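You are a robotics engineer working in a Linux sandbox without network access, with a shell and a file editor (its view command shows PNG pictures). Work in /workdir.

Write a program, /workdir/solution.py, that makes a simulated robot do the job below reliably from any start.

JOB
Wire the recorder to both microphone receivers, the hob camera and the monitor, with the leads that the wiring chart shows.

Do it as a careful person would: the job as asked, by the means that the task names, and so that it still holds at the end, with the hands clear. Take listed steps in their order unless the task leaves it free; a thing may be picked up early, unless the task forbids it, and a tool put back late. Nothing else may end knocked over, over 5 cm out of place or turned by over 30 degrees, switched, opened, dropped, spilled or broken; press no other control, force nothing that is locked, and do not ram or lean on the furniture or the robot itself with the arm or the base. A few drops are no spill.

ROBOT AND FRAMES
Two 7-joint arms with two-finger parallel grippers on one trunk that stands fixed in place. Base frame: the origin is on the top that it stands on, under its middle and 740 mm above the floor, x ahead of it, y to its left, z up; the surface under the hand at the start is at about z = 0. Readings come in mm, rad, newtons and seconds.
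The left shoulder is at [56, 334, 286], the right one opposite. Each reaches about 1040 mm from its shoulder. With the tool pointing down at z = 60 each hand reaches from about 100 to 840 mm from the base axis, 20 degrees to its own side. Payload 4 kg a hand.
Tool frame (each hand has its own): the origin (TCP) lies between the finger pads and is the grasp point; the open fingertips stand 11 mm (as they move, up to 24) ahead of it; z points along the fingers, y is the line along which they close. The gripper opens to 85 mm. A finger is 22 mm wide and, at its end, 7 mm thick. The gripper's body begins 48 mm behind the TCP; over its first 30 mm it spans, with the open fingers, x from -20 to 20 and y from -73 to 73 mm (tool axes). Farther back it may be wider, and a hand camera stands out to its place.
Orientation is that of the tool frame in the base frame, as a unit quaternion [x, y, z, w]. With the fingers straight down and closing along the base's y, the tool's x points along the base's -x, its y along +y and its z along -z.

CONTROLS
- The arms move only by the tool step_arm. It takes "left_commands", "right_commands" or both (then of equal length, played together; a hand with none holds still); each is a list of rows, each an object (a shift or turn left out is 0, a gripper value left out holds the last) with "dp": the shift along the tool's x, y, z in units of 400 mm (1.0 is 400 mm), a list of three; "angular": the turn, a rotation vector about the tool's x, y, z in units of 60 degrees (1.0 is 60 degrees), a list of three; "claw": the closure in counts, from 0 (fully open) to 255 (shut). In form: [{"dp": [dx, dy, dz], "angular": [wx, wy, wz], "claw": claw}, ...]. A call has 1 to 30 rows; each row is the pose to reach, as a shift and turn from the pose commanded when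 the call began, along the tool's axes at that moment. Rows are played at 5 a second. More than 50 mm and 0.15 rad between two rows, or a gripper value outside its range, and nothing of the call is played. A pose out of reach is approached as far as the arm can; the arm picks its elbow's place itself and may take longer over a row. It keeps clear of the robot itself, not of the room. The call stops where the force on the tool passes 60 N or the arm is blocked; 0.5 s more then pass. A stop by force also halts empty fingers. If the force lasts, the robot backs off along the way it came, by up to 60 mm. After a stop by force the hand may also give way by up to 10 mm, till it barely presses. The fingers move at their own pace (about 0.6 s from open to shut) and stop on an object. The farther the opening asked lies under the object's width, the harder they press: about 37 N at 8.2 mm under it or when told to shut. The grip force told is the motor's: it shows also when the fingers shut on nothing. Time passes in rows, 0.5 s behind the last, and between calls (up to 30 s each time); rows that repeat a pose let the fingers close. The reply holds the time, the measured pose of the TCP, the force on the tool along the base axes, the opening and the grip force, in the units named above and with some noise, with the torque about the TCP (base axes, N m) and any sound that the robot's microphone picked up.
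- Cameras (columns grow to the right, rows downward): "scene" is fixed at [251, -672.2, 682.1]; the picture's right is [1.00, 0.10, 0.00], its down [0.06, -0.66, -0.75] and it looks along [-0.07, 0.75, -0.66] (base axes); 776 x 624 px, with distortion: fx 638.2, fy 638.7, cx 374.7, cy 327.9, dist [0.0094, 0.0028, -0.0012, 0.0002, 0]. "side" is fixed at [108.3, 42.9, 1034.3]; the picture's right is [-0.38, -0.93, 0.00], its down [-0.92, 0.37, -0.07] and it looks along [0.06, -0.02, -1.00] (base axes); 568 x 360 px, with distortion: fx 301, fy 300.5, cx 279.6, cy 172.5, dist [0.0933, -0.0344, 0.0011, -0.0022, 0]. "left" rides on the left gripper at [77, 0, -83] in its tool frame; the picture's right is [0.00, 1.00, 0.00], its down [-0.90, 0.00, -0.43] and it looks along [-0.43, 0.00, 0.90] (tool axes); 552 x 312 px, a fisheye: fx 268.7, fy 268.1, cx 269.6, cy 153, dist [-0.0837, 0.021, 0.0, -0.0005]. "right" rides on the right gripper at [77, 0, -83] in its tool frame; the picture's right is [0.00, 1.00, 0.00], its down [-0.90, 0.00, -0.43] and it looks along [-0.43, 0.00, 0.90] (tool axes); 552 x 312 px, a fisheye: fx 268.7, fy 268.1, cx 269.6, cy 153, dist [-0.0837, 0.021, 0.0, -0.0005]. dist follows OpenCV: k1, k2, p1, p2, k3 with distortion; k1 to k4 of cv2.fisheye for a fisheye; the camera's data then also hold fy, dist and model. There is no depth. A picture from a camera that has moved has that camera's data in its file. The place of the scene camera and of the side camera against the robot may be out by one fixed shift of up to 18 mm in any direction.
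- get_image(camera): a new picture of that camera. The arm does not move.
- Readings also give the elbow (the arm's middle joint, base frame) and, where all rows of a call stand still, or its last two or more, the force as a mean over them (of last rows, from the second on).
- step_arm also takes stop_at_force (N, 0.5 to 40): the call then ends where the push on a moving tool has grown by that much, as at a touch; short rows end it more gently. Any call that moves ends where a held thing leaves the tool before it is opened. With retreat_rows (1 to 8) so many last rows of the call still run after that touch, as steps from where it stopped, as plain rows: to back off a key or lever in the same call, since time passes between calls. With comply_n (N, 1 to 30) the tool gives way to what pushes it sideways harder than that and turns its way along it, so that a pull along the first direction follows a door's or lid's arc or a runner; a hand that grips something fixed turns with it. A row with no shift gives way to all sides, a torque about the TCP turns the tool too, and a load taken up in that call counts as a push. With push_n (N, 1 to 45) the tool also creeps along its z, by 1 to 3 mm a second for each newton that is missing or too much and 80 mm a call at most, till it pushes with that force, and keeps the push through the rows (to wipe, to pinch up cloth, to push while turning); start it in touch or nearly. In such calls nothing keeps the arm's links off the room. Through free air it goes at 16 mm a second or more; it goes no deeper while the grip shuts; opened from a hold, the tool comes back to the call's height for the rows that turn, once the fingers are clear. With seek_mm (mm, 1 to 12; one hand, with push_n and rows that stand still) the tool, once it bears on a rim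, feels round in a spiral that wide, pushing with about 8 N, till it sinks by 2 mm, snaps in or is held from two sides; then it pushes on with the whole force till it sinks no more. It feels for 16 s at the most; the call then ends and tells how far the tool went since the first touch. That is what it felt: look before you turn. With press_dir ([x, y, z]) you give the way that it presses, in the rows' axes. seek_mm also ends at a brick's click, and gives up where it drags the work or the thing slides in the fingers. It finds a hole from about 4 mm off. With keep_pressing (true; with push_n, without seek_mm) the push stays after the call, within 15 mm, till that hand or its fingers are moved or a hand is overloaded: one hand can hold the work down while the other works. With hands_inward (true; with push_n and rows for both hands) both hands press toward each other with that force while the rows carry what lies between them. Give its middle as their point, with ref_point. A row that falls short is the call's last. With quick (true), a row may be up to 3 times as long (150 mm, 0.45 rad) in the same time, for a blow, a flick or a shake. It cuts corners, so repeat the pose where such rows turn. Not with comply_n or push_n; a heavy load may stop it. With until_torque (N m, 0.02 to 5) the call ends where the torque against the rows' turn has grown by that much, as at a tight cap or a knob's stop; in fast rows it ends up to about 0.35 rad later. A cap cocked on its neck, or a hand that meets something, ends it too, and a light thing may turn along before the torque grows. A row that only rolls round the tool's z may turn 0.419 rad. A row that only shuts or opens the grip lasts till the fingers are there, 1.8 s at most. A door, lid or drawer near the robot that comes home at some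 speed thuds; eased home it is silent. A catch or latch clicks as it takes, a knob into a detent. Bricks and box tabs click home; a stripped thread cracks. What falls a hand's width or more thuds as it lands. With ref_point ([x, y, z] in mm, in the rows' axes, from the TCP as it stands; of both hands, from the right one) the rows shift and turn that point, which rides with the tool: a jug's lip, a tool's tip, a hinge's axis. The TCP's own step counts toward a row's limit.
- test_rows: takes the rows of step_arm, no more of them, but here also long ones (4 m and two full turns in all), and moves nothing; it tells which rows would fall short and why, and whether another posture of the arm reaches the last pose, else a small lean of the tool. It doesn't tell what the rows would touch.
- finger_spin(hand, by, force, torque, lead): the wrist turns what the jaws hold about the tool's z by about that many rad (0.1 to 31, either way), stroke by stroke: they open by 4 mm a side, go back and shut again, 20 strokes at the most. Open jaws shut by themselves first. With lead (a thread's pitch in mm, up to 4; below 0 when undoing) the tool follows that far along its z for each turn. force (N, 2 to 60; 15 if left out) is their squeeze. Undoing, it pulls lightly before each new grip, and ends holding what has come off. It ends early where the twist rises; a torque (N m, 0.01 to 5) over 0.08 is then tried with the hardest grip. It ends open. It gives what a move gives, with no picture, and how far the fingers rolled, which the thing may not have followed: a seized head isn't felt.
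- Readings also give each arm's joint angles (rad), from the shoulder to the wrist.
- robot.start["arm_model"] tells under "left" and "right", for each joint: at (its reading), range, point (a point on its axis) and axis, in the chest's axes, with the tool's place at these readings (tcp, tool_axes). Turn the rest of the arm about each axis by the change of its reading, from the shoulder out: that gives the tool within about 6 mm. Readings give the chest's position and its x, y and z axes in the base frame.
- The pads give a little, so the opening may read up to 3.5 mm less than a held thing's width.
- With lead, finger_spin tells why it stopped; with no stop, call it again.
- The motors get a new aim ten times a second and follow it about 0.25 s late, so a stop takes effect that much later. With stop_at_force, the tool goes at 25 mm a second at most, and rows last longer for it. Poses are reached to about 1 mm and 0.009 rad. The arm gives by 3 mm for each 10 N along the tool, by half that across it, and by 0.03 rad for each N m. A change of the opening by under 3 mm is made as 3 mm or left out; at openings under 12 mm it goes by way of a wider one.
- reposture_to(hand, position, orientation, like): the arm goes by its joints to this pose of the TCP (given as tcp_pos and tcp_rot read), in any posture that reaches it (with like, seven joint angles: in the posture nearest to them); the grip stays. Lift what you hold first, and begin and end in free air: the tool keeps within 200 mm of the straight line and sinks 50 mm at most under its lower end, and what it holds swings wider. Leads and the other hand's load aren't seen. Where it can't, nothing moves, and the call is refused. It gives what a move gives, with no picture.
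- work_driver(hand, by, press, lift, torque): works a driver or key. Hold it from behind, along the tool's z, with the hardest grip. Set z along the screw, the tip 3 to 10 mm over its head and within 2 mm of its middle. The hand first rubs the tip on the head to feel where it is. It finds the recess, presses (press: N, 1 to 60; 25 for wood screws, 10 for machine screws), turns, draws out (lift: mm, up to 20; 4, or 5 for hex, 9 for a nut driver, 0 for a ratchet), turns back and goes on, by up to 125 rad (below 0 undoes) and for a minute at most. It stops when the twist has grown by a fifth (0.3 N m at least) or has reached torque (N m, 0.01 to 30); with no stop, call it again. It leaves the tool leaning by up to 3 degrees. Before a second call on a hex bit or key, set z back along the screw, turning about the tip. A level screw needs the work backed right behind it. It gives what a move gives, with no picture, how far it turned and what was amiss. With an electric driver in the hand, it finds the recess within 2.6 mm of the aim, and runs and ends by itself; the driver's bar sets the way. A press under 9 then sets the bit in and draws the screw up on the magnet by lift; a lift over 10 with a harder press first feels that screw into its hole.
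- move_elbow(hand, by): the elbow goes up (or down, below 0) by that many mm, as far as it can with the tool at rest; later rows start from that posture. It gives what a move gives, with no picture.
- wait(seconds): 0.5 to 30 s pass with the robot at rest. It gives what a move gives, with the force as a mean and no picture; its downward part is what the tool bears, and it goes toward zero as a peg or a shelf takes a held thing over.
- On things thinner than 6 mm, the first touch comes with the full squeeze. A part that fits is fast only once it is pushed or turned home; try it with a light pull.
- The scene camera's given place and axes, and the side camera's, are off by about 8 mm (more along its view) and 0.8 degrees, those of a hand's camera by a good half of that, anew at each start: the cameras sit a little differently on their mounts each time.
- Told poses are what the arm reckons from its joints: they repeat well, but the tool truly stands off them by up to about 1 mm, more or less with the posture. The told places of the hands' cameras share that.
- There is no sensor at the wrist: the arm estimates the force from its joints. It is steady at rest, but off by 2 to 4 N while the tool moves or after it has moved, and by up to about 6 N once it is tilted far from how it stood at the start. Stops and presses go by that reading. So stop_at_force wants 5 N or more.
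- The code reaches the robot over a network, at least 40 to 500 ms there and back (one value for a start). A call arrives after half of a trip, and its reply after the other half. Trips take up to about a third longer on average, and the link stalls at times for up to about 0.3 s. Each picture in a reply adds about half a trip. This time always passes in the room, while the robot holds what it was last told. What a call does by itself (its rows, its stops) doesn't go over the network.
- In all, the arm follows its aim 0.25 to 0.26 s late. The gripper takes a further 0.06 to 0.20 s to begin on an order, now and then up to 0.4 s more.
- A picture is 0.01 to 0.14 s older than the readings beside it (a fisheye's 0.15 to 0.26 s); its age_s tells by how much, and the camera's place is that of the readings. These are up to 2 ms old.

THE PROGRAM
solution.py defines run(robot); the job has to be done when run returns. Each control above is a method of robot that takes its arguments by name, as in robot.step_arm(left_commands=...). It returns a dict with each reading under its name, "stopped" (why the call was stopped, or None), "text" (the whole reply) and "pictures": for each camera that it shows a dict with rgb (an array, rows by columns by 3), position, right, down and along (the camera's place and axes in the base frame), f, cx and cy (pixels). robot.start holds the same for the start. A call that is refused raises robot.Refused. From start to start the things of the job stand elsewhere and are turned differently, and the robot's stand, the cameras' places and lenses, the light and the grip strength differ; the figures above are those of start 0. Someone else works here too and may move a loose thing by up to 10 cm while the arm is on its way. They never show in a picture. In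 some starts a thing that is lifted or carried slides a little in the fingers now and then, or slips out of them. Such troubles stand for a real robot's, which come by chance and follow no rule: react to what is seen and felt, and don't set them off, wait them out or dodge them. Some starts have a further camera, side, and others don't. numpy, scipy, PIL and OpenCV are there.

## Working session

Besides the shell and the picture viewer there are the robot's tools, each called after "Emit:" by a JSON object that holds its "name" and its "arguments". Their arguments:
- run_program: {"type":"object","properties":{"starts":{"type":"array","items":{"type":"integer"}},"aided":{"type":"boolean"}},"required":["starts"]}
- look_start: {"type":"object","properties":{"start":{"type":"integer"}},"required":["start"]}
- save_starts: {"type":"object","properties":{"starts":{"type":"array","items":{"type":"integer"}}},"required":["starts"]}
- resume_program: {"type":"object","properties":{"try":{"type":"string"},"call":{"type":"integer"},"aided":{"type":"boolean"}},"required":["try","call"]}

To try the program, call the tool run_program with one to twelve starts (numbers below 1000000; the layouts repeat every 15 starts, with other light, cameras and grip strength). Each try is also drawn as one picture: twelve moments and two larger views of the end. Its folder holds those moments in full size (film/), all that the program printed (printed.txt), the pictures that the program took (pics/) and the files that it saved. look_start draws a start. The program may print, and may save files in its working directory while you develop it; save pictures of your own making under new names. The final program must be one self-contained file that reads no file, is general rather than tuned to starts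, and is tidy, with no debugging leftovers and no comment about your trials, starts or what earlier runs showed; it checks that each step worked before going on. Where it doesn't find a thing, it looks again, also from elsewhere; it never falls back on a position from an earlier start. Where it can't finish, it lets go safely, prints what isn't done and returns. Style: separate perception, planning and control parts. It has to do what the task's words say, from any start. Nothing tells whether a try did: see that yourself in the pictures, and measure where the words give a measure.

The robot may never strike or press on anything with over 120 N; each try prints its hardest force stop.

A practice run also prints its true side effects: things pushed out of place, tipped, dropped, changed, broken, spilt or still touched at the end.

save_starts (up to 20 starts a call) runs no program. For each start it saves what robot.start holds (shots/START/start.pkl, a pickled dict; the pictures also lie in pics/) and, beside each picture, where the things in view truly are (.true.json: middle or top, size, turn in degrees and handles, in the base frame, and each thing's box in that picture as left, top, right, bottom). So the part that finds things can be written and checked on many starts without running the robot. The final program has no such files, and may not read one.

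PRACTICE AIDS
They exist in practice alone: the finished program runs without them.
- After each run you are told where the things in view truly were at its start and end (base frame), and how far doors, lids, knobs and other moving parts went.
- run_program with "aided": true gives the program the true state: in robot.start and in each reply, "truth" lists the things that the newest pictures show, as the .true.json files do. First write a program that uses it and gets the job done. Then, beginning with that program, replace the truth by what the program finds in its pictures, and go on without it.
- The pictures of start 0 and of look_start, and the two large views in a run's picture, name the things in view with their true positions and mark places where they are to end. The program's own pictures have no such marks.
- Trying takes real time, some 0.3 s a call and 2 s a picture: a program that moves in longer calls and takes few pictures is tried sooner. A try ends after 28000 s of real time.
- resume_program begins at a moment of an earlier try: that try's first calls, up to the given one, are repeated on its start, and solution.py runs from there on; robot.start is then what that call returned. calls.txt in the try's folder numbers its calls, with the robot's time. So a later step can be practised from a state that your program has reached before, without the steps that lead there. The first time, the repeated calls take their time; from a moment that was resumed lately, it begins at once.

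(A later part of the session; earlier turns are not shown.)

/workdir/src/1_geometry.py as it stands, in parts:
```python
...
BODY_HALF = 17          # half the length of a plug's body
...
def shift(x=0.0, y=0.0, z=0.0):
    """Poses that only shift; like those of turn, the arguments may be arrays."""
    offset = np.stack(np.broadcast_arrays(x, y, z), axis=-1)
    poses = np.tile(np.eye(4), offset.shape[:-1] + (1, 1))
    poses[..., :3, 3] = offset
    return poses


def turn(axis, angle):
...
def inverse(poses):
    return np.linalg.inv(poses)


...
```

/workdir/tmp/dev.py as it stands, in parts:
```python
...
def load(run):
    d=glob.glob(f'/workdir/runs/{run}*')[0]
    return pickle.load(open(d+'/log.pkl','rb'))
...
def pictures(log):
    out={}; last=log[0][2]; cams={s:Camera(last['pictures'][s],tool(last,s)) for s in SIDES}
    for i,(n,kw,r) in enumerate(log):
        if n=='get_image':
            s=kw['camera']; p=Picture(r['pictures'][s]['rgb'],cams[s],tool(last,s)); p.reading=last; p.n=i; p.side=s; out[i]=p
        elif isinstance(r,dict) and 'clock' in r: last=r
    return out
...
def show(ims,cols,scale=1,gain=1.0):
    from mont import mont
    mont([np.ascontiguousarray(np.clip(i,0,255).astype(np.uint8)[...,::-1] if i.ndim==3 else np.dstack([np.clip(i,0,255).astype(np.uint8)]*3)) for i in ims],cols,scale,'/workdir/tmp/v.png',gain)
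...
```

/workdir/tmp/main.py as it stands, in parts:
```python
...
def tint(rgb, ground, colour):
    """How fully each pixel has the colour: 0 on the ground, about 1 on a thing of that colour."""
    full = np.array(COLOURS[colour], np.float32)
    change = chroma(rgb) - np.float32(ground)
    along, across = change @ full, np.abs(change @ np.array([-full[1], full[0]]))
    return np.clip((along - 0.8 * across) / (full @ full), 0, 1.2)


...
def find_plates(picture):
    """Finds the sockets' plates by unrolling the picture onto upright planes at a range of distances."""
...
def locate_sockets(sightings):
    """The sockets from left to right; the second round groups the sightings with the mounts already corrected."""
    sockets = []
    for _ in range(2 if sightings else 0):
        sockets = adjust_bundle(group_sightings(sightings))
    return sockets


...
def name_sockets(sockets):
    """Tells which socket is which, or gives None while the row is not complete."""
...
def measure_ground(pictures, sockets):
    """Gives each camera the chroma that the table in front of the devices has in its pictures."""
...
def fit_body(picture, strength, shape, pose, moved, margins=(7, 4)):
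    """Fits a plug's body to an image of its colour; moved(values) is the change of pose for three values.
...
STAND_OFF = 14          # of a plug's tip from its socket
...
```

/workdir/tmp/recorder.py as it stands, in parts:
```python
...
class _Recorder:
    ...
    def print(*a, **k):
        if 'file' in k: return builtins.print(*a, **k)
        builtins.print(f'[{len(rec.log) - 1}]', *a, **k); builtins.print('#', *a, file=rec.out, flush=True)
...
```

Emit:
{"name": "run_program", "arguments": {"starts": [15,3]}}

```text
start 15: the program ran to its end; ended at 602 s after 297 calls; force stops 0; side effects: none; picture: runs/019_start15/film.png
truly, at the start (base frame, mm): blue lead middle [192.0, 317.0, 4.0]; blue jack plug middle [234.0, 172.0, 8.0], turned -178.0 degrees; blue jack plug middle [192.0, 154.0, 8.0], turned -175.0 degrees; red lead middle [153.0, 249.0, 3.0]; red jack plug middle [109.0, 97.0, 8.0], turned 155.0 degrees; red jack plug middle [66.0, 118.0, 8.0], turned 156.0 degrees; yellow lead middle [224.0, -139.0, 5.0]; yellow video plug middle [254.0, 4.0, 6.0], turned 0.0 degrees; yellow video plug middle [206.0, 9.0, 6.0], turned -7.0 degrees; green lead middle [191.0, -208.0, 3.0]; green video plug middle [120.0, -81.0, 6.0], turned 38.0 degrees; green video plug middle [87.0, -103.0, 6.0], turned 35.0 degrees; wiring chart middle [614.0, -50.0, 178.0], turned -94.0 degrees
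truly, at the end (base frame, mm): blue lead middle [248.0, 224.0, 21.0]; blue jack plug middle [313.0, 39.0, 42.0], turned -90.0 degrees; blue jack plug middle [313.0, 345.0, 42.0], turned -89.0 degrees; red lead middle [162.0, 157.0, 20.0]; red jack plug middle [313.0, 225.0, 42.0], turned -90.0 degrees; red jack plug middle [313.0, 87.0, 42.0], turned -90.0 degrees; yellow lead middle [241.0, -171.0, 29.0]; yellow video plug middle [303.0, -310.0, 42.0], turned -91.0 degrees; yellow video plug middle [302.0, -10.0, 42.0], turned -88.0 degrees; green lead middle [167.0, -135.0, 17.0]; green video plug middle [302.0, -185.0, 42.0], turned -91.0 degrees; green video plug middle [302.0, -57.0, 43.0], turned -90.0 degrees; press handle middle [380.0, 710.0, 12.0], turned -90.0 degrees; press spindle middle [380.0, 870.0, 56.0], turned -90.0 degrees
[124]    in hand 0.9758476211173388
[125]    touch [-17.4  -0.1  -0.7]
[126]    seek [ 2.3  0.2 -0.5] 1.1 True
[131]    inspect CHEF -1.8222094114096308
[134] plan 1.9 r red body plug[ 75. 135.] h-109 spot[ 76. 138.] hand-109 tilt0 open28 -> MIC 1 h0
[140]   -> 1.3 r red body plug[ 73. 133.] h-109 spot[ 75. 136.] hand-109 tilt0 open28 -> MIC 1 h0
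[149]    in hand 1.200784105506898
[150]    touch [-20.3   0.2  -0.5]
[151]    seek [ 2.2  0.5 -0.6] 1.0 True
[156]    inspect MIC 1 -1.6151443157089034
[159] plan 1.6 r yellow body plug[208.   8.] h86 spot[208.   4.] hand86 tilt5 open34 -> CAM h0
[163]   -> 0.5 r yellow body plug[207.   9.] h86 spot[206.   5.] hand86 tilt5 open34 -> CAM h0
[172]    in hand 0.8818627925384135
[173]    touch [-8.5  0.9 -0.6]
[174]    seek [ 0.9  0.3 -0.4] 1.4 True
[179]    inspect CAM -0.7015243951199182
[183] plan 7.7 r yellow cable plug[256.   7.] h96 spot[261. -56.] hand-88 tilt10 open20 -> [194. -70.] h-88
[187]   -> 7.6 r yellow cable plug[256.   5.] h95 spot[261. -59.] hand-88 tilt10 open20 -> [193. -73.] h-88
[202] plan 4.5 l yellow body plug[228.  36.] h87 spot[228.  27.] hand87 tilt10 open34 -> CAMERA h0
[211]   -> 2.8 l yellow body plug[228.  35.] h87 spot[227.  27.] hand87 tilt10 open34 -> CAMERA h0
[220]    in hand -0.45229845042752004
[221]    touch [-9.   0.1 -0.8]
[222]    seek [ 0.1 -1.4 -0.3] 1.7 True
[227]    inspect CAMERA 0.3958018138153534
[231] plan 1.4 l green body plug[120. -80.] h128 spot[122. -82.] hand128 tilt10 open34 -> MON h0
[237]   -> 0.8 l green body plug[119. -79.] h128 spot[121. -82.] hand128 tilt10 open34 -> MONITOR h0
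[247]    in hand 0.7147637290748321
[248]    touch [-4.5 -0.3 -1. ]
[249]    seek [ 1.4 -0.6 -0.6] 1.3 True
[254]    inspect MONITOR 0.4153901911616913
[257] plan 1.5 l green body plug[  87. -104.] h124 spot[  89. -107.] hand124 tilt10 open34 -> MON h0
[263]   -> 0.8 l green body plug[  86. -103.] h125 spot[  88. -106.] hand125 tilt10 open34 -> MON h0
[273]    in hand 0.7950731224494803
[274]    touch [-5.2  0.1 -1. ]
[275]    seek [ 0.3  0.8 -0.4] 1.5 True
[280]    inspect MON -0.18944929441215663
[284]    inspect CAMERA 0.36427544300971704
[284]    inspect MONITOR 0.15698631921708284
[288]    inspect MON -0.519947872997875
[288]    inspect CAM -0.2358525047642388
[288]    inspect MIC 2 -0.7464069704691383
[288]    inspect MIC 1 -1.3620632702375133
[294]    inspect CHEF -1.0532860356075275
[294]    inspect HOST -1.0115565612538262
[297] All four leads are plugged in at both ends.

start 3: the program ran to its end; ended at 951 s after 382 calls; force stops 0; side effects: none; picture: runs/019_start3/film.png
truly, at the start (base frame, mm): blue lead middle [284.0, 242.0, 3.0]; blue jack plug middle [302.0, 86.0, 8.0], turned 178.0 degrees; blue jack plug middle [254.0, 88.0, 8.0], turned 178.0 degrees; red lead middle [192.0, 276.0, 3.0]; red jack plug middle [146.0, 125.0, 8.0], turned 154.0 degrees; red jack plug middle [103.0, 146.0, 8.0], turned 154.0 degrees; yellow lead middle [273.0, -279.0, 3.0]; yellow video plug middle [255.0, -131.0, 6.0], turned 21.0 degrees; yellow video plug middle [210.0, -148.0, 6.0], turned 21.0 degrees; green lead middle [66.0, -135.0, 3.0]; green video plug middle [155.0, -17.0, 6.0], turned -28.0 degrees; green video plug middle [113.0, 5.0, 6.0], turned -28.0 degrees; wiring chart middle [615.0, 15.0, 178.0], turned -108.0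 degrees
truly, at the end (base frame, mm): blue lead middle [183.0, 193.0, 20.0]; blue jack plug middle [313.0, 345.0, 42.0], turned -90.0 degrees; blue jack plug middle [313.0, 39.0, 42.0], turned -90.0 degrees; red lead middle [164.0, 172.0, 16.0]; red jack plug middle [313.0, 225.0, 42.0], turned -90.0 degrees; red jack plug middle [313.0, 87.0, 42.0], turned -90.0 degrees; yellow lead middle [207.0, -159.0, 23.0]; yellow video plug middle [303.0, -9.0, 42.0], turned -90.0 degrees; yellow video plug middle [302.0, -309.0, 42.0], turned -91.0 degrees; green lead middle [161.0, -122.0, 21.0]; green video plug middle [302.0, -185.0, 42.0], turned -90.0 degrees; green video plug middle [302.0, -57.0, 42.0], turned -90.0 degrees; press handle middle [380.0, 710.0, 12.0], turned -90.0 degrees; press spindle middle [380.0, 870.0, 56.0], turned -90.0 degrees
210]    touch [-14.3  -0.1  -0.9]
[211]    seek [ 2.8  0.8 -1. ] 2.7 True
[216]    inspect CHEF -1.146053764099463
[219] plan 5.9 r red body plug[126. 186.] h-111 spot[126. 188.] hand-126 tilt20 open30 -> MIC 1 h0
[225]   -> 5.3 r red body plug[124. 183.] h-110 spot[127. 191.] hand-125 tilt15 open30 -> MIC 1 h0
[235]    in hand 0.05277027129199041
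[236]    touch [-12.2   0.6  -0.5]
[237]    seek [-7.3  3.5 -1.2] 5.4 False
[238]    push [ 9.5  3.  -1.4] True
[244]    inspect MIC 1 -1.1441985958174996
[248] plan 2.4 l yellow body plug[ 212. -148.] h111 spot[ 213. -152.] hand111 tilt10 open34 -> CAM h0
[259]   -> 1.0 l yellow body plug[ 211. -147.] h111 spot[ 213. -151.] hand111 tilt5 open34 -> CAMERA h0
[268]    in hand 1.566730765697514
[269]    touch [-6.9 -0.5 -0.3]
[270]    seek [ 0.4 -2.1 -0.4] 2.6 True
[275]    inspect CAMERA 0.1759341780172008
[278] plan 2.4 l yellow body plug[ 256. -133.] h103 spot[ 257. -137.] hand118 tilt0 open41 -> CAM h0
[283]   -> 1.8 l yellow body plug[ 255. -132.] h103 spot[ 256. -136.] hand118 tilt0 open41 -> CAM h0
[292]    in hand 4.401630190668527
[293]    touch [-9.7  0.8 -1.9]
[294]    seek [-0.7  1.5 -1.7] 0.7 True
[299]    inspect CAM -0.08218436355429048
[302] plan 1.0 l green body plug[155. -17.] h62 spot[154. -21.] hand62 tilt10 open34 -> MON h0
[306]   -> 0.8 l green body plug[157. -17.] h63 spot[155. -20.] hand63 tilt10 open34 -> MONITOR h0
[315]    in hand 2.288159104371516
[316]    touch [-5.3  0.2 -0.5]
[317]    seek [ 0.9 -0.4 -0.5] 1.9 True
[322]    inspect MONITOR 0.3882175416232485
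[325] plan 7.0 l green cable plug[113.   4.] h63 spot[ 74. -84.] hand67 tilt0 open20 -> [ 124. -171.] h67
[330]   -> 6.5 l green cable plug[113.   4.] h63 spot[ 74. -84.] hand67 tilt0 open20 -> [ 124. -171.] h67
[344] plan 0.9 l green body plug[182. -47.] h64 spot[181. -50.] hand64 tilt10 open34 -> MON h0
[348]   -> 0.5 l green body plug[183. -45.] h64 spot[182. -49.] hand64 tilt10 open34 -> MON h0
[357]    in hand 1.6133379585127159
[358]    touch [-5.7  0.6 -0.7]
[359]    seek [ 1.5  0.9 -0.7] 1.2 True
[364]    inspect MON -0.1335377213485458
[368]    inspect CAMERA 0.2690064518612303
[368]    inspect MONITOR 0.3496977644185222
[373]    inspect MON -0.006582805717016527
[373]    inspect CAM 0.08234828783963621
[373]    inspect MIC 2 -0.15948810936635027
[373]    inspect MIC 1 -0.5920195698857924
[379]    inspect CHEF -1.1611498524724198
[379]    inspect HOST -0.8519118043510048
[382] All four leads are plugged in at both ends.
```

```bash
cd /workdir && cat > tmp/pr.sh <<'E'
#!/bin/bash
# short log of runs: pr.sh 019_start3 ...
for r in "$@"; do for d in /workdir/runs/$r; do echo "== $(basename $d)"; grep -v -e "inspect.* -\?[012]\.[0-9]*$" -e "   touch" -e "^\[[0-9]*\] plan [0-9]" $d/printed.txt | sed -E 's/([0-9]\.[0-9])[0-9]+/\1/' | cut -c1-230; done; done
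E
chmod +x tmp/pr.sh; head -60 runs/019_start3/printed.txt | cut -c1-200 | head -42
```

```text
[63] plan 1.3 r blue body plug[256.  98.] h-92 spot[256. 102.] hand-92 tilt10 open28 -> MIC 2 h0
[68]   -> 0.6 r blue body plug[254.  96.] h-92 spot[254. 100.] hand-92 tilt10 open28 -> MIC 2 h0
[77]    in hand -0.039987122227842065
[78]    touch [-20.7   0.6  -0.4]
[79]    seek [ 3.6  1.1 -0.8] 1.1 True
[84]    inspect MIC 2 -0.7055578942578791
[87] plan 4.9 r blue body plug[290.  81.] h-49 spot[284.  87.] hand-34 tilt10 open35 -> HOST h0
[90]   -> 4.7 r blue body plug[290.  80.] h-49 spot[284.  86.] hand-34 tilt10 open35 -> HOST h0
[100]    in hand None
[101]    touch [-13.1   0.1   0.1]
[102]    seek [17.4 -0.1  2.1] 5.9 False
[103]    push [17.5  0.6  2. ] False
[105]    touch [6.1 0.4 0.7]
[113]    inspect HOST None
[116]    inspect HOST None
[116] The blue lead: the right hand did not arrive (stopped in row 23 (right hand): the force on the tool changed by as much as was asked; the commanded pose now lies on the row's line, as far along a
[120] plan 3.6 r blue body plug[280.  89.] h-25 spot[277.  90.] hand-25 tilt5 open28 -> HOST h0
[123]   -> 3.6 r blue body plug[279.  88.] h-24 spot[276.  89.] hand-24 tilt5 open28 -> HOST h0
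[132]    in hand 1.1144027001198538
[133]    touch [-26.1   0.9  -0.3]
[134]    seek [-18.8  -1.7   4.8] 1.7 False
[135]    push [-18.   -1.7   5.1] False
[137]    touch [-24.8  -0.8   1. ]
[138]    seek [-18.   -2.    3.9] 2.4 False
[139]    push [-17.1  -1.8   3.8] False
[148]    inspect HOST None
[151]    inspect HOST None
[151] The blue lead: the plug did not go home.
[155] plan 4.0 r blue body plug[279.  90.] h-25 spot[276.  92.] hand155 tilt-10 open28 -> HOST h-180
[163]   -> 2.9 r blue body plug[276.  91.] h-23 spot[273.  92.] hand157 tilt-10 open28 -> HOST h-180
[172]    in hand -2.0141251443412216
[173]    touch [-30.4   0.7   0.3]
[174]    seek [-23.1  -5.    3.7] 1.8 False
[175]    push [-16.9  -2.8  -0.3] False
[178]    touch [-17.7  -1.1  -1.7]
[179]    seek [ 2.7 -0.7 -4. ] 2.8 True
[189]    inspect HOST -1.5132015469492899
[193] plan 1.7 r red body plug[169. 153.] h-109 spot[170. 156.] hand-109 tilt10 open28 -> MIC 1 h0
[200]   -> 0.8 r red body plug[168. 150.] h-109 spot[169. 153.] hand-109 tilt10 open28 -> CHEF h0
[209]    in hand 1.8373291930047913
[210]    touch [-14.3  -0.1  -0.9]
[211]    seek [ 2.8  0.8 -1. ] 2.7 True
```

View /workdir/runs/019_start3/film.png

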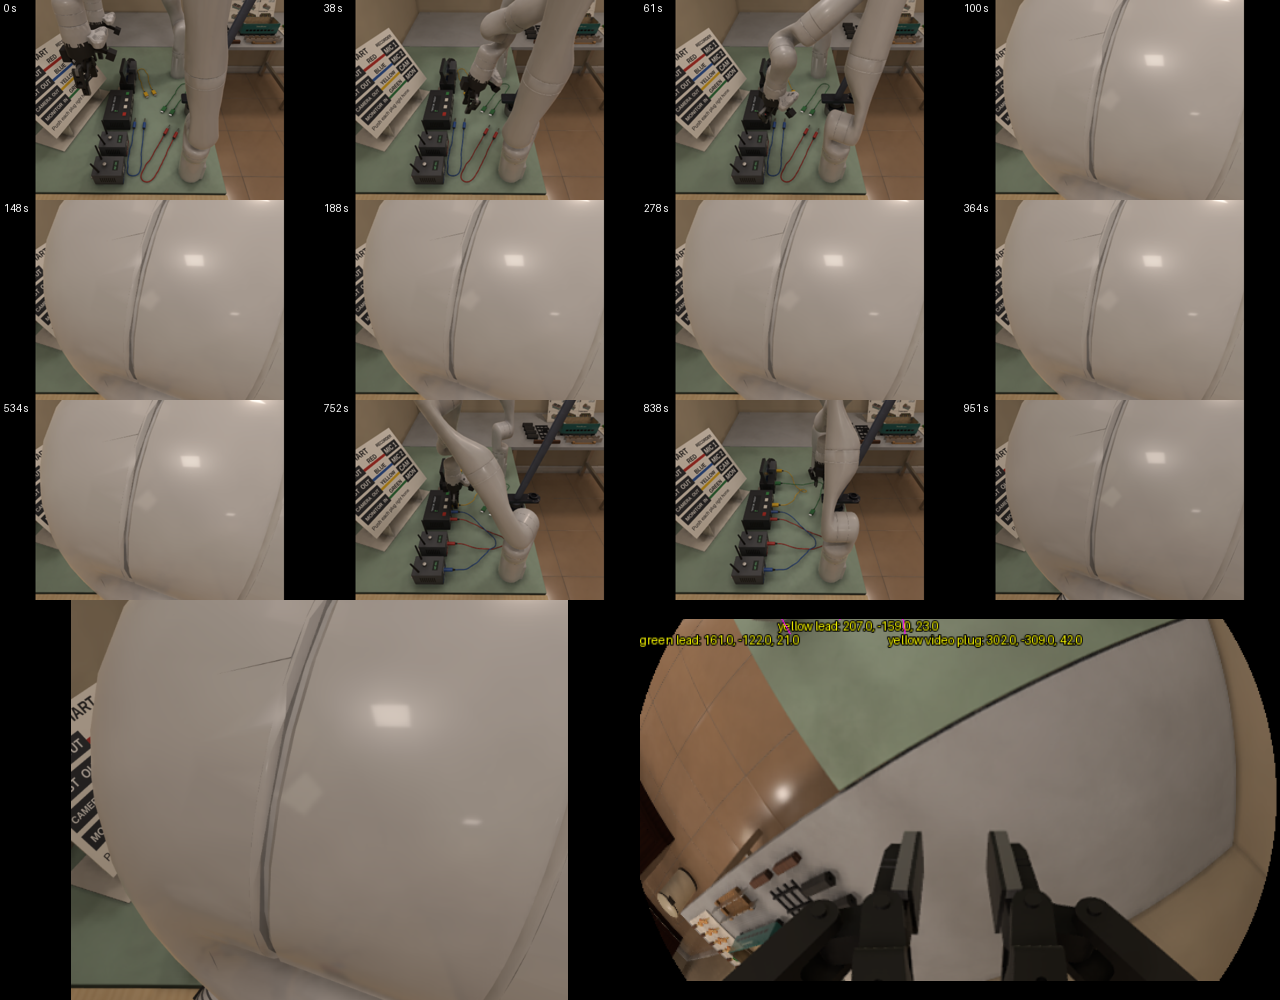

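```bash
cd /workdir/tmp && cat > sp.py <<'E'
# sp.py run n n n ... : show pictures
from dev import *
P=pictures(load(sys.argv[1])); ns=[int(a) for a in sys.argv[2:]]
def near(n): return P[min(P,key=lambda k:abs(k-n))]
cols=min(len(ns),4) if len(ns)!=6 else 3
show([near(n).rgb[:,100:440] for n in ns],cols,1.4,1.4)
E
python sp.py 019_start3 90 100 120 123 132 163 172 235; sed -n '/^91 /,/^140 /p' ../runs/019_start3/trace.txt | grep -v -e repost -e get_im -e wait | cut -c1-200
```

```text
91 step_a r 188.1 cpu1.5  [273.2, 94.0, 121.1] [0.3, -1.4, 0.2] 34.4  
92 test_r r       {'every row is in reach': ''} every row is in reach
93 step_a r 190.7   [281.2, 88.6, 41.3] [0.0, -0.9, -0.1] 34.4  
94 step_a r 193.1  {'stop_at_force': 6} [281.3, 89.0, 24.7] [-1.1, -0.2, 1.1] 34.8 {'stopped in row 6 (right hand)': 'the force on the tool changed by as much as was asked; the commanded pose now lies
95 step_a r 194.5   [280.1, 88.2, 25.7] [0.5, -2.1, 1.2] 34.4  
96 step_a r 196.2   [274.4, 87.2, 25.9] [-8.7, -5.4, 3.5] 15.2  
97 step_a r 211.6  {'stop_at_force': 15} [248.7, 338.1, 59.3] [0.9, -0.3, -0.7] 14.8  
98 step_a r 212.9  {'stop_at_force': 15} [245.4, 337.2, 58.6] [1.6, 0.0, 0.8] 14.8  
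#    in hand None
101 step_a r 218.5  {'stop_at_force': 7} [276.8, 337.3, 59.1] [0.8, -0.7, -1.1] 14.8 {'stopped in row 12 (right hand)': 'the force on the tool changed by as much as was asked; the commanded pose now l
#    touch [-13.1   0.1   0.1]
102 step_a r 222.9  {'push_n': 30, 'seek_mm': 5} [307.3, 337.1, 61.1] [1.1, -0.9, -1.1] 14.8 {'the right tool went since the first touch': '[28.2, 0.0, 2.4]', 'stopped in row 10 (right hand)': 'it san
#    seek [17.4 -0.1  2.1] 5.9 False
103 step_a r 225.4  {'stop_at_force': 30} [307.4, 337.8, 61.0] [0.1, -0.1, -1.8] 14.8 {'stopped in row 8 (right hand)': 'the force on the tool changed by as much as was asked; the commanded pose now l
#    push [17.5  0.6  2. ] False
104 step_a r 229.2   [246.9, 335.6, 59.4] [1.0, 1.0, 0.5] 14.8  
105 step_a r 232.7  {'stop_at_force': 7} [296.0, 337.6, 59.7] [-1.1, 0.9, 1.5] 14.8  
#    touch [6.1 0.4 0.7]
106 step_a r 235.9   [246.2, 338.1, 59.0] [1.9, 0.3, 0.5] 14.8  
107 step_a r 250.1  {'stop_at_force': 15} [281.0, 88.4, 66.6] [-1.3, -0.2, 0.9] 14.8 {'stopped in row 23 (right hand)': 'the force on the tool changed by as much as was asked; the commanded pose now l
108 step_a r 251.7   [281.2, 88.1, 66.3] [1.1, -0.9, 0.9] 26.8  
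109 step_a r 253.6   [266.9, 88.2, 125.4] [0.0, -1.9, -1.3] 26.8  
#    inspect HOST None
#    inspect HOST None
# The blue lead: the right hand did not arrive (stopped in row 23 (right hand): the force on the tool changed by as much as was asked; the commanded pose now lies on the row's line, as far along as th
# plan 3.6 r blue body plug[280.  89.] h-25 spot[277.  90.] hand-25 tilt5 open28 -> HOST h0
#   -> 3.6 r blue body plug[279.  88.] h-24 spot[276.  89.] hand-24 tilt5 open28 -> HOST h0
124 step_a r 281.1 cpu0.9  [271.2, 92.9, 121.0] [0.5, -2.1, 0.7] 26.8  
125 test_r r       {'every row is in reach': ''} every row is in reach
126 step_a r 283.7   [274.4, 90.0, 40.8] [-0.1, -1.9, -0.3] 26.8  
127 step_a r 286.0  {'stop_at_force': 6} [273.9, 90.9, 24.7] [2.5, -1.8, 1.0] 26.8 {'stopped in row 6 (right hand)': 'the force on the tool changed by as much as was asked; the commanded pose now lies
128 step_a r 287.4   [274.2, 89.6, 25.6] [2.1, -1.0, 0.3] 26.8  
129 step_a r 289.2   [274.3, 89.2, 25.3] [0.0, -1.5, 0.4] 14.8  
130 step_a r 304.6  {'stop_at_force': 15} [253.2, 346.5, 61.3] [0.5, -0.8, 0.7] 14.8  
#    in hand 1.1144027001198538
133 step_a r 309.4  {'stop_at_force': 7} [270.6, 347.2, 60.5] [-0.1, -1.5, 0.2] 14.8 {'stopped in row 8 (right hand)': 'the force on the tool changed by as much as was asked; the commanded pose now li
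#    touch [-26.1   0.9  -0.3]
134 step_a r 314.2  {'push_n': 30, 'seek_mm': 5} [277.9, 344.6, 65.6] [-2.8, -1.4, -0.3] 14.8 {'the right tool went since the first touch': '[7.0, -2.7, 4.3]', 'stopped in row 10 (right hand)': 'it sa
#    seek [-18.8  -1.7   4.8] 1.7 False
135 step_a r 316.7  {'stop_at_force': 30} [278.7, 344.6, 65.9] [-0.9, -1.3, -0.3] 14.8 {'stopped in row 8 (right hand)': 'the force on the tool changed by as much as was asked; the commanded pose now 
#    push [-18.   -1.7   5.1] False
136 step_a r 319.1   [252.1, 346.7, 60.5] [-1.1, -1.5, -0.6] 14.8  
137 step_a r 321.9  {'stop_at_force': 7} [271.9, 345.5, 61.8] [-1.2, -2.3, -0.1] 14.8 {'stopped in row 8 (right hand)': 'the force on the tool changed by as much as was asked; the commanded pose now l
#    touch [-24.8  -0.8   1. ]
138 step_a r 325.8  {'push_n': 30, 'seek_mm': 5} [278.7, 344.3, 64.7] [0.8, -3.0, 0.5] 14.8 {'the right tool went since the first touch': '[6.7, -1.2, 2.8]', 'stopped in row 10 (right hand)': 'it sank
#    seek [-18.   -2.    3.9] 2.4 False
139 step_a r 328.5  {'stop_at_force': 30} [279.6, 344.5, 64.6] [0.7, -1.9, -0.3] 14.8 {'stopped in row 8 (right hand)': 'the force on the tool changed by as much as was asked; the commanded pose now l
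#    push [-17.1  -1.8   3.8] False
140 step_a r 330.9   [252.8, 345.8, 61.7] [0.0, -1.0, -0.6] 14.8  
```

View /workdir/tmp/v.png

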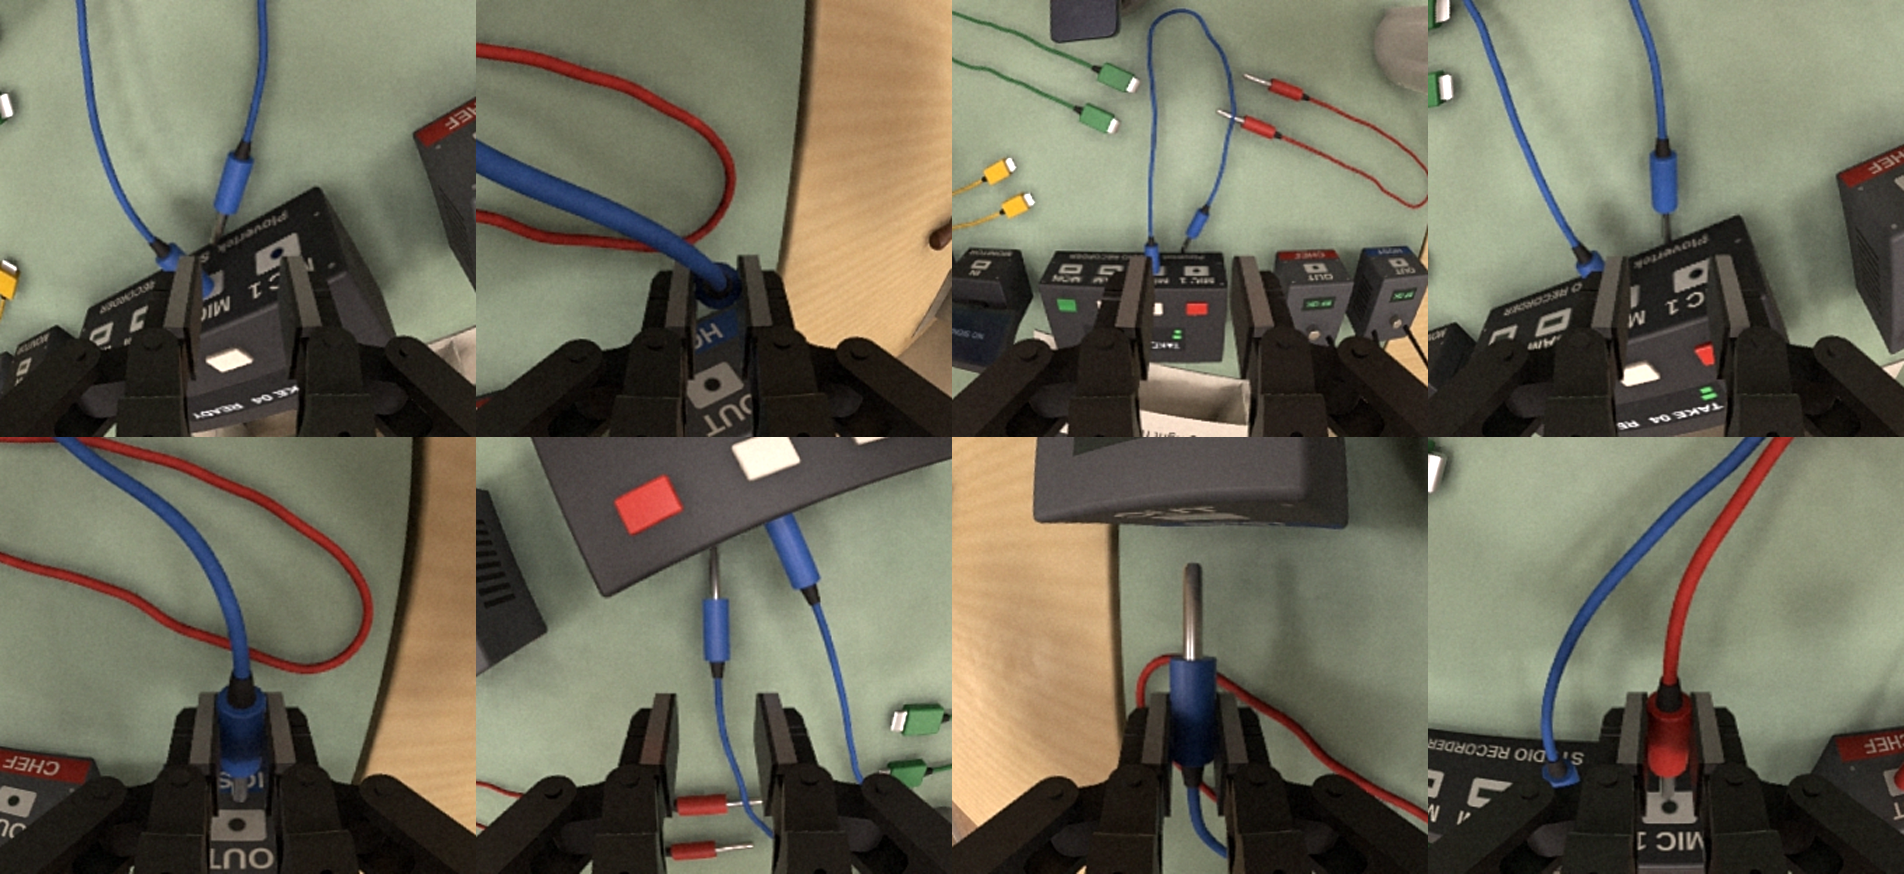

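```bash
cd /workdir/tmp && cat > t10.py <<'E'
from dev import *
import re
for run in sys.argv[1:]:
    L=load(run); P=pictures(L); PP=list(P.values())
    N=name_sockets(locate_sockets([s for p in PP[:10] for s in find_plates(p)])); measure_ground(PP[:10],N)
    lines=open(glob.glob(f'/workdir/runs/{run}*/printed.txt')[0]).read().split('\n')
    for k,l in enumerate(lines):
        if ' -> ' in l and 'plug[' in l: last=l
        if 'in hand' in l:
            i=int(l[1:l.index(']')]); c=re.search('red|blue|yellow|green',last)[0]; n=re.search(r'-> ([A-Z][A-Z 12]*) h',last)[1]
            p=P[i]; s=N[n]; sh=s.shape; before=s.pose@shift(-BODY_HALF-sh.tip_length-STAND_OFF)
            st=tint(p.rgb,p.camera.ground,c)
            pose,u=fit_body(p,st,sh,before,lambda v:shift(v[0],v[1])@turn('y',v[2]/17),margins=(7,4,4)); d=inverse(before)@pose
            nxt=[x for x in lines[k+1:k+3]]
            print(run,i,c,n,d[:2,3].round(1),f'pitch {np.degrees(np.arcsin(-d[2,0])):.1f} u{u:.2f} |',' '.join(re.sub(r'\[\d+\] +','',x) for x in nxt))
E
python t10.py 019_start3 019_start15
```

```text
019_start3 77 blue MIC 2 [-0.3 -0.3] pitch -2.7 u0.09 | touch [-20.7   0.6  -0.4] seek [ 3.6  1.1 -0.8] 1.1 True
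019_start3 100 blue HOST [-7.8 -1.3] pitch -46.4 u0.44 | touch [-13.1   0.1   0.1] seek [17.4 -0.1  2.1] 5.9 False
019_start3 132 blue HOST [1.3 0.3] pitch 3.7 u0.17 | touch [-26.1   0.9  -0.3] seek [-18.8  -1.7   4.8] 1.7 False
019_start3 172 blue HOST [-2.1  0.2] pitch -2.6 u0.18 | touch [-30.4   0.7   0.3] seek [-23.1  -5.    3.7] 1.8 False
019_start3 209 red CHEF [1.7 0.1] pitch -4.4 u0.18 | touch [-14.3  -0.1  -0.9] seek [ 2.8  0.8 -1. ] 2.7 True
019_start3 235 red MIC 1 [ 0.1 -0. ] pitch -0.2 u0.18 | touch [-12.2   0.6  -0.5] seek [-7.3  3.5 -1.2] 5.4 False
019_start3 268 yellow CAMERA [ 1.7 -1.3] pitch 5.3 u0.17 | touch [-6.9 -0.5 -0.3] seek [ 0.4 -2.1 -0.4] 2.6 True
019_start3 292 yellow CAM [ 4.5 -0.3] pitch 3.0 u0.13 | touch [-9.7  0.8 -1.9] seek [-0.7  1.5 -1.7] 0.7 True
019_start3 315 green MONITOR [ 2.5 -0.6] pitch 4.2 u0.12 | touch [-5.3  0.2 -0.5] seek [ 0.9 -0.4 -0.5] 1.9 True
019_start3 357 green MON [ 1.8 -0.4] pitch 3.0 u0.09 | touch [-5.7  0.6 -0.7] seek [ 1.5  0.9 -0.7] 1.2 True
019_start15 75 blue MIC 2 [-0.9  0.2] pitch -3.0 u0.09 | touch [-23.9   0.3  -0.9] seek [ 2.3  0.3 -0.5] 1.0 True
019_start15 98 blue HOST [1.7 0.1] pitch -9.2 u0.18 | touch [-13.2  -0.2  -0.9] seek [ 1.6 -0.4 -1.1] 3.2 True
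019_start15 124 red CHEF [ 0.8 -0.1] pitch -3.2 u0.17 | touch [-17.4  -0.1  -0.7] seek [ 2.3  0.2 -0.5] 1.1 True
019_start15 149 red MIC 1 [1.1 0.2] pitch -2.3 u0.12 | touch [-20.3   0.2  -0.5] seek [ 2.2  0.5 -0.6] 1.0 True
019_start15 172 yellow CAM [ 1.1 -0.1] pitch 5.1 u0.16 | touch [-8.5  0.9 -0.6] seek [ 0.9  0.3 -0.4] 1.4 True
019_start15 220 yellow CAMERA [-0.3  0. ] pitch 8.0 u0.17 | touch [-9.   0.1 -0.8] seek [ 0.1 -1.4 -0.3] 1.7 True
019_start15 247 green MONITOR [0.8 0.5] pitch 2.8 u0.12 | touch [-4.5 -0.3 -1. ] seek [ 1.4 -0.6 -0.6] 1.3 True
019_start15 273 green MON [1.  0.4] pitch 5.0 u0.13 | touch [-5.2  0.1 -1. ] seek [ 0.3  0.8 -0.4] 1.5 True
```

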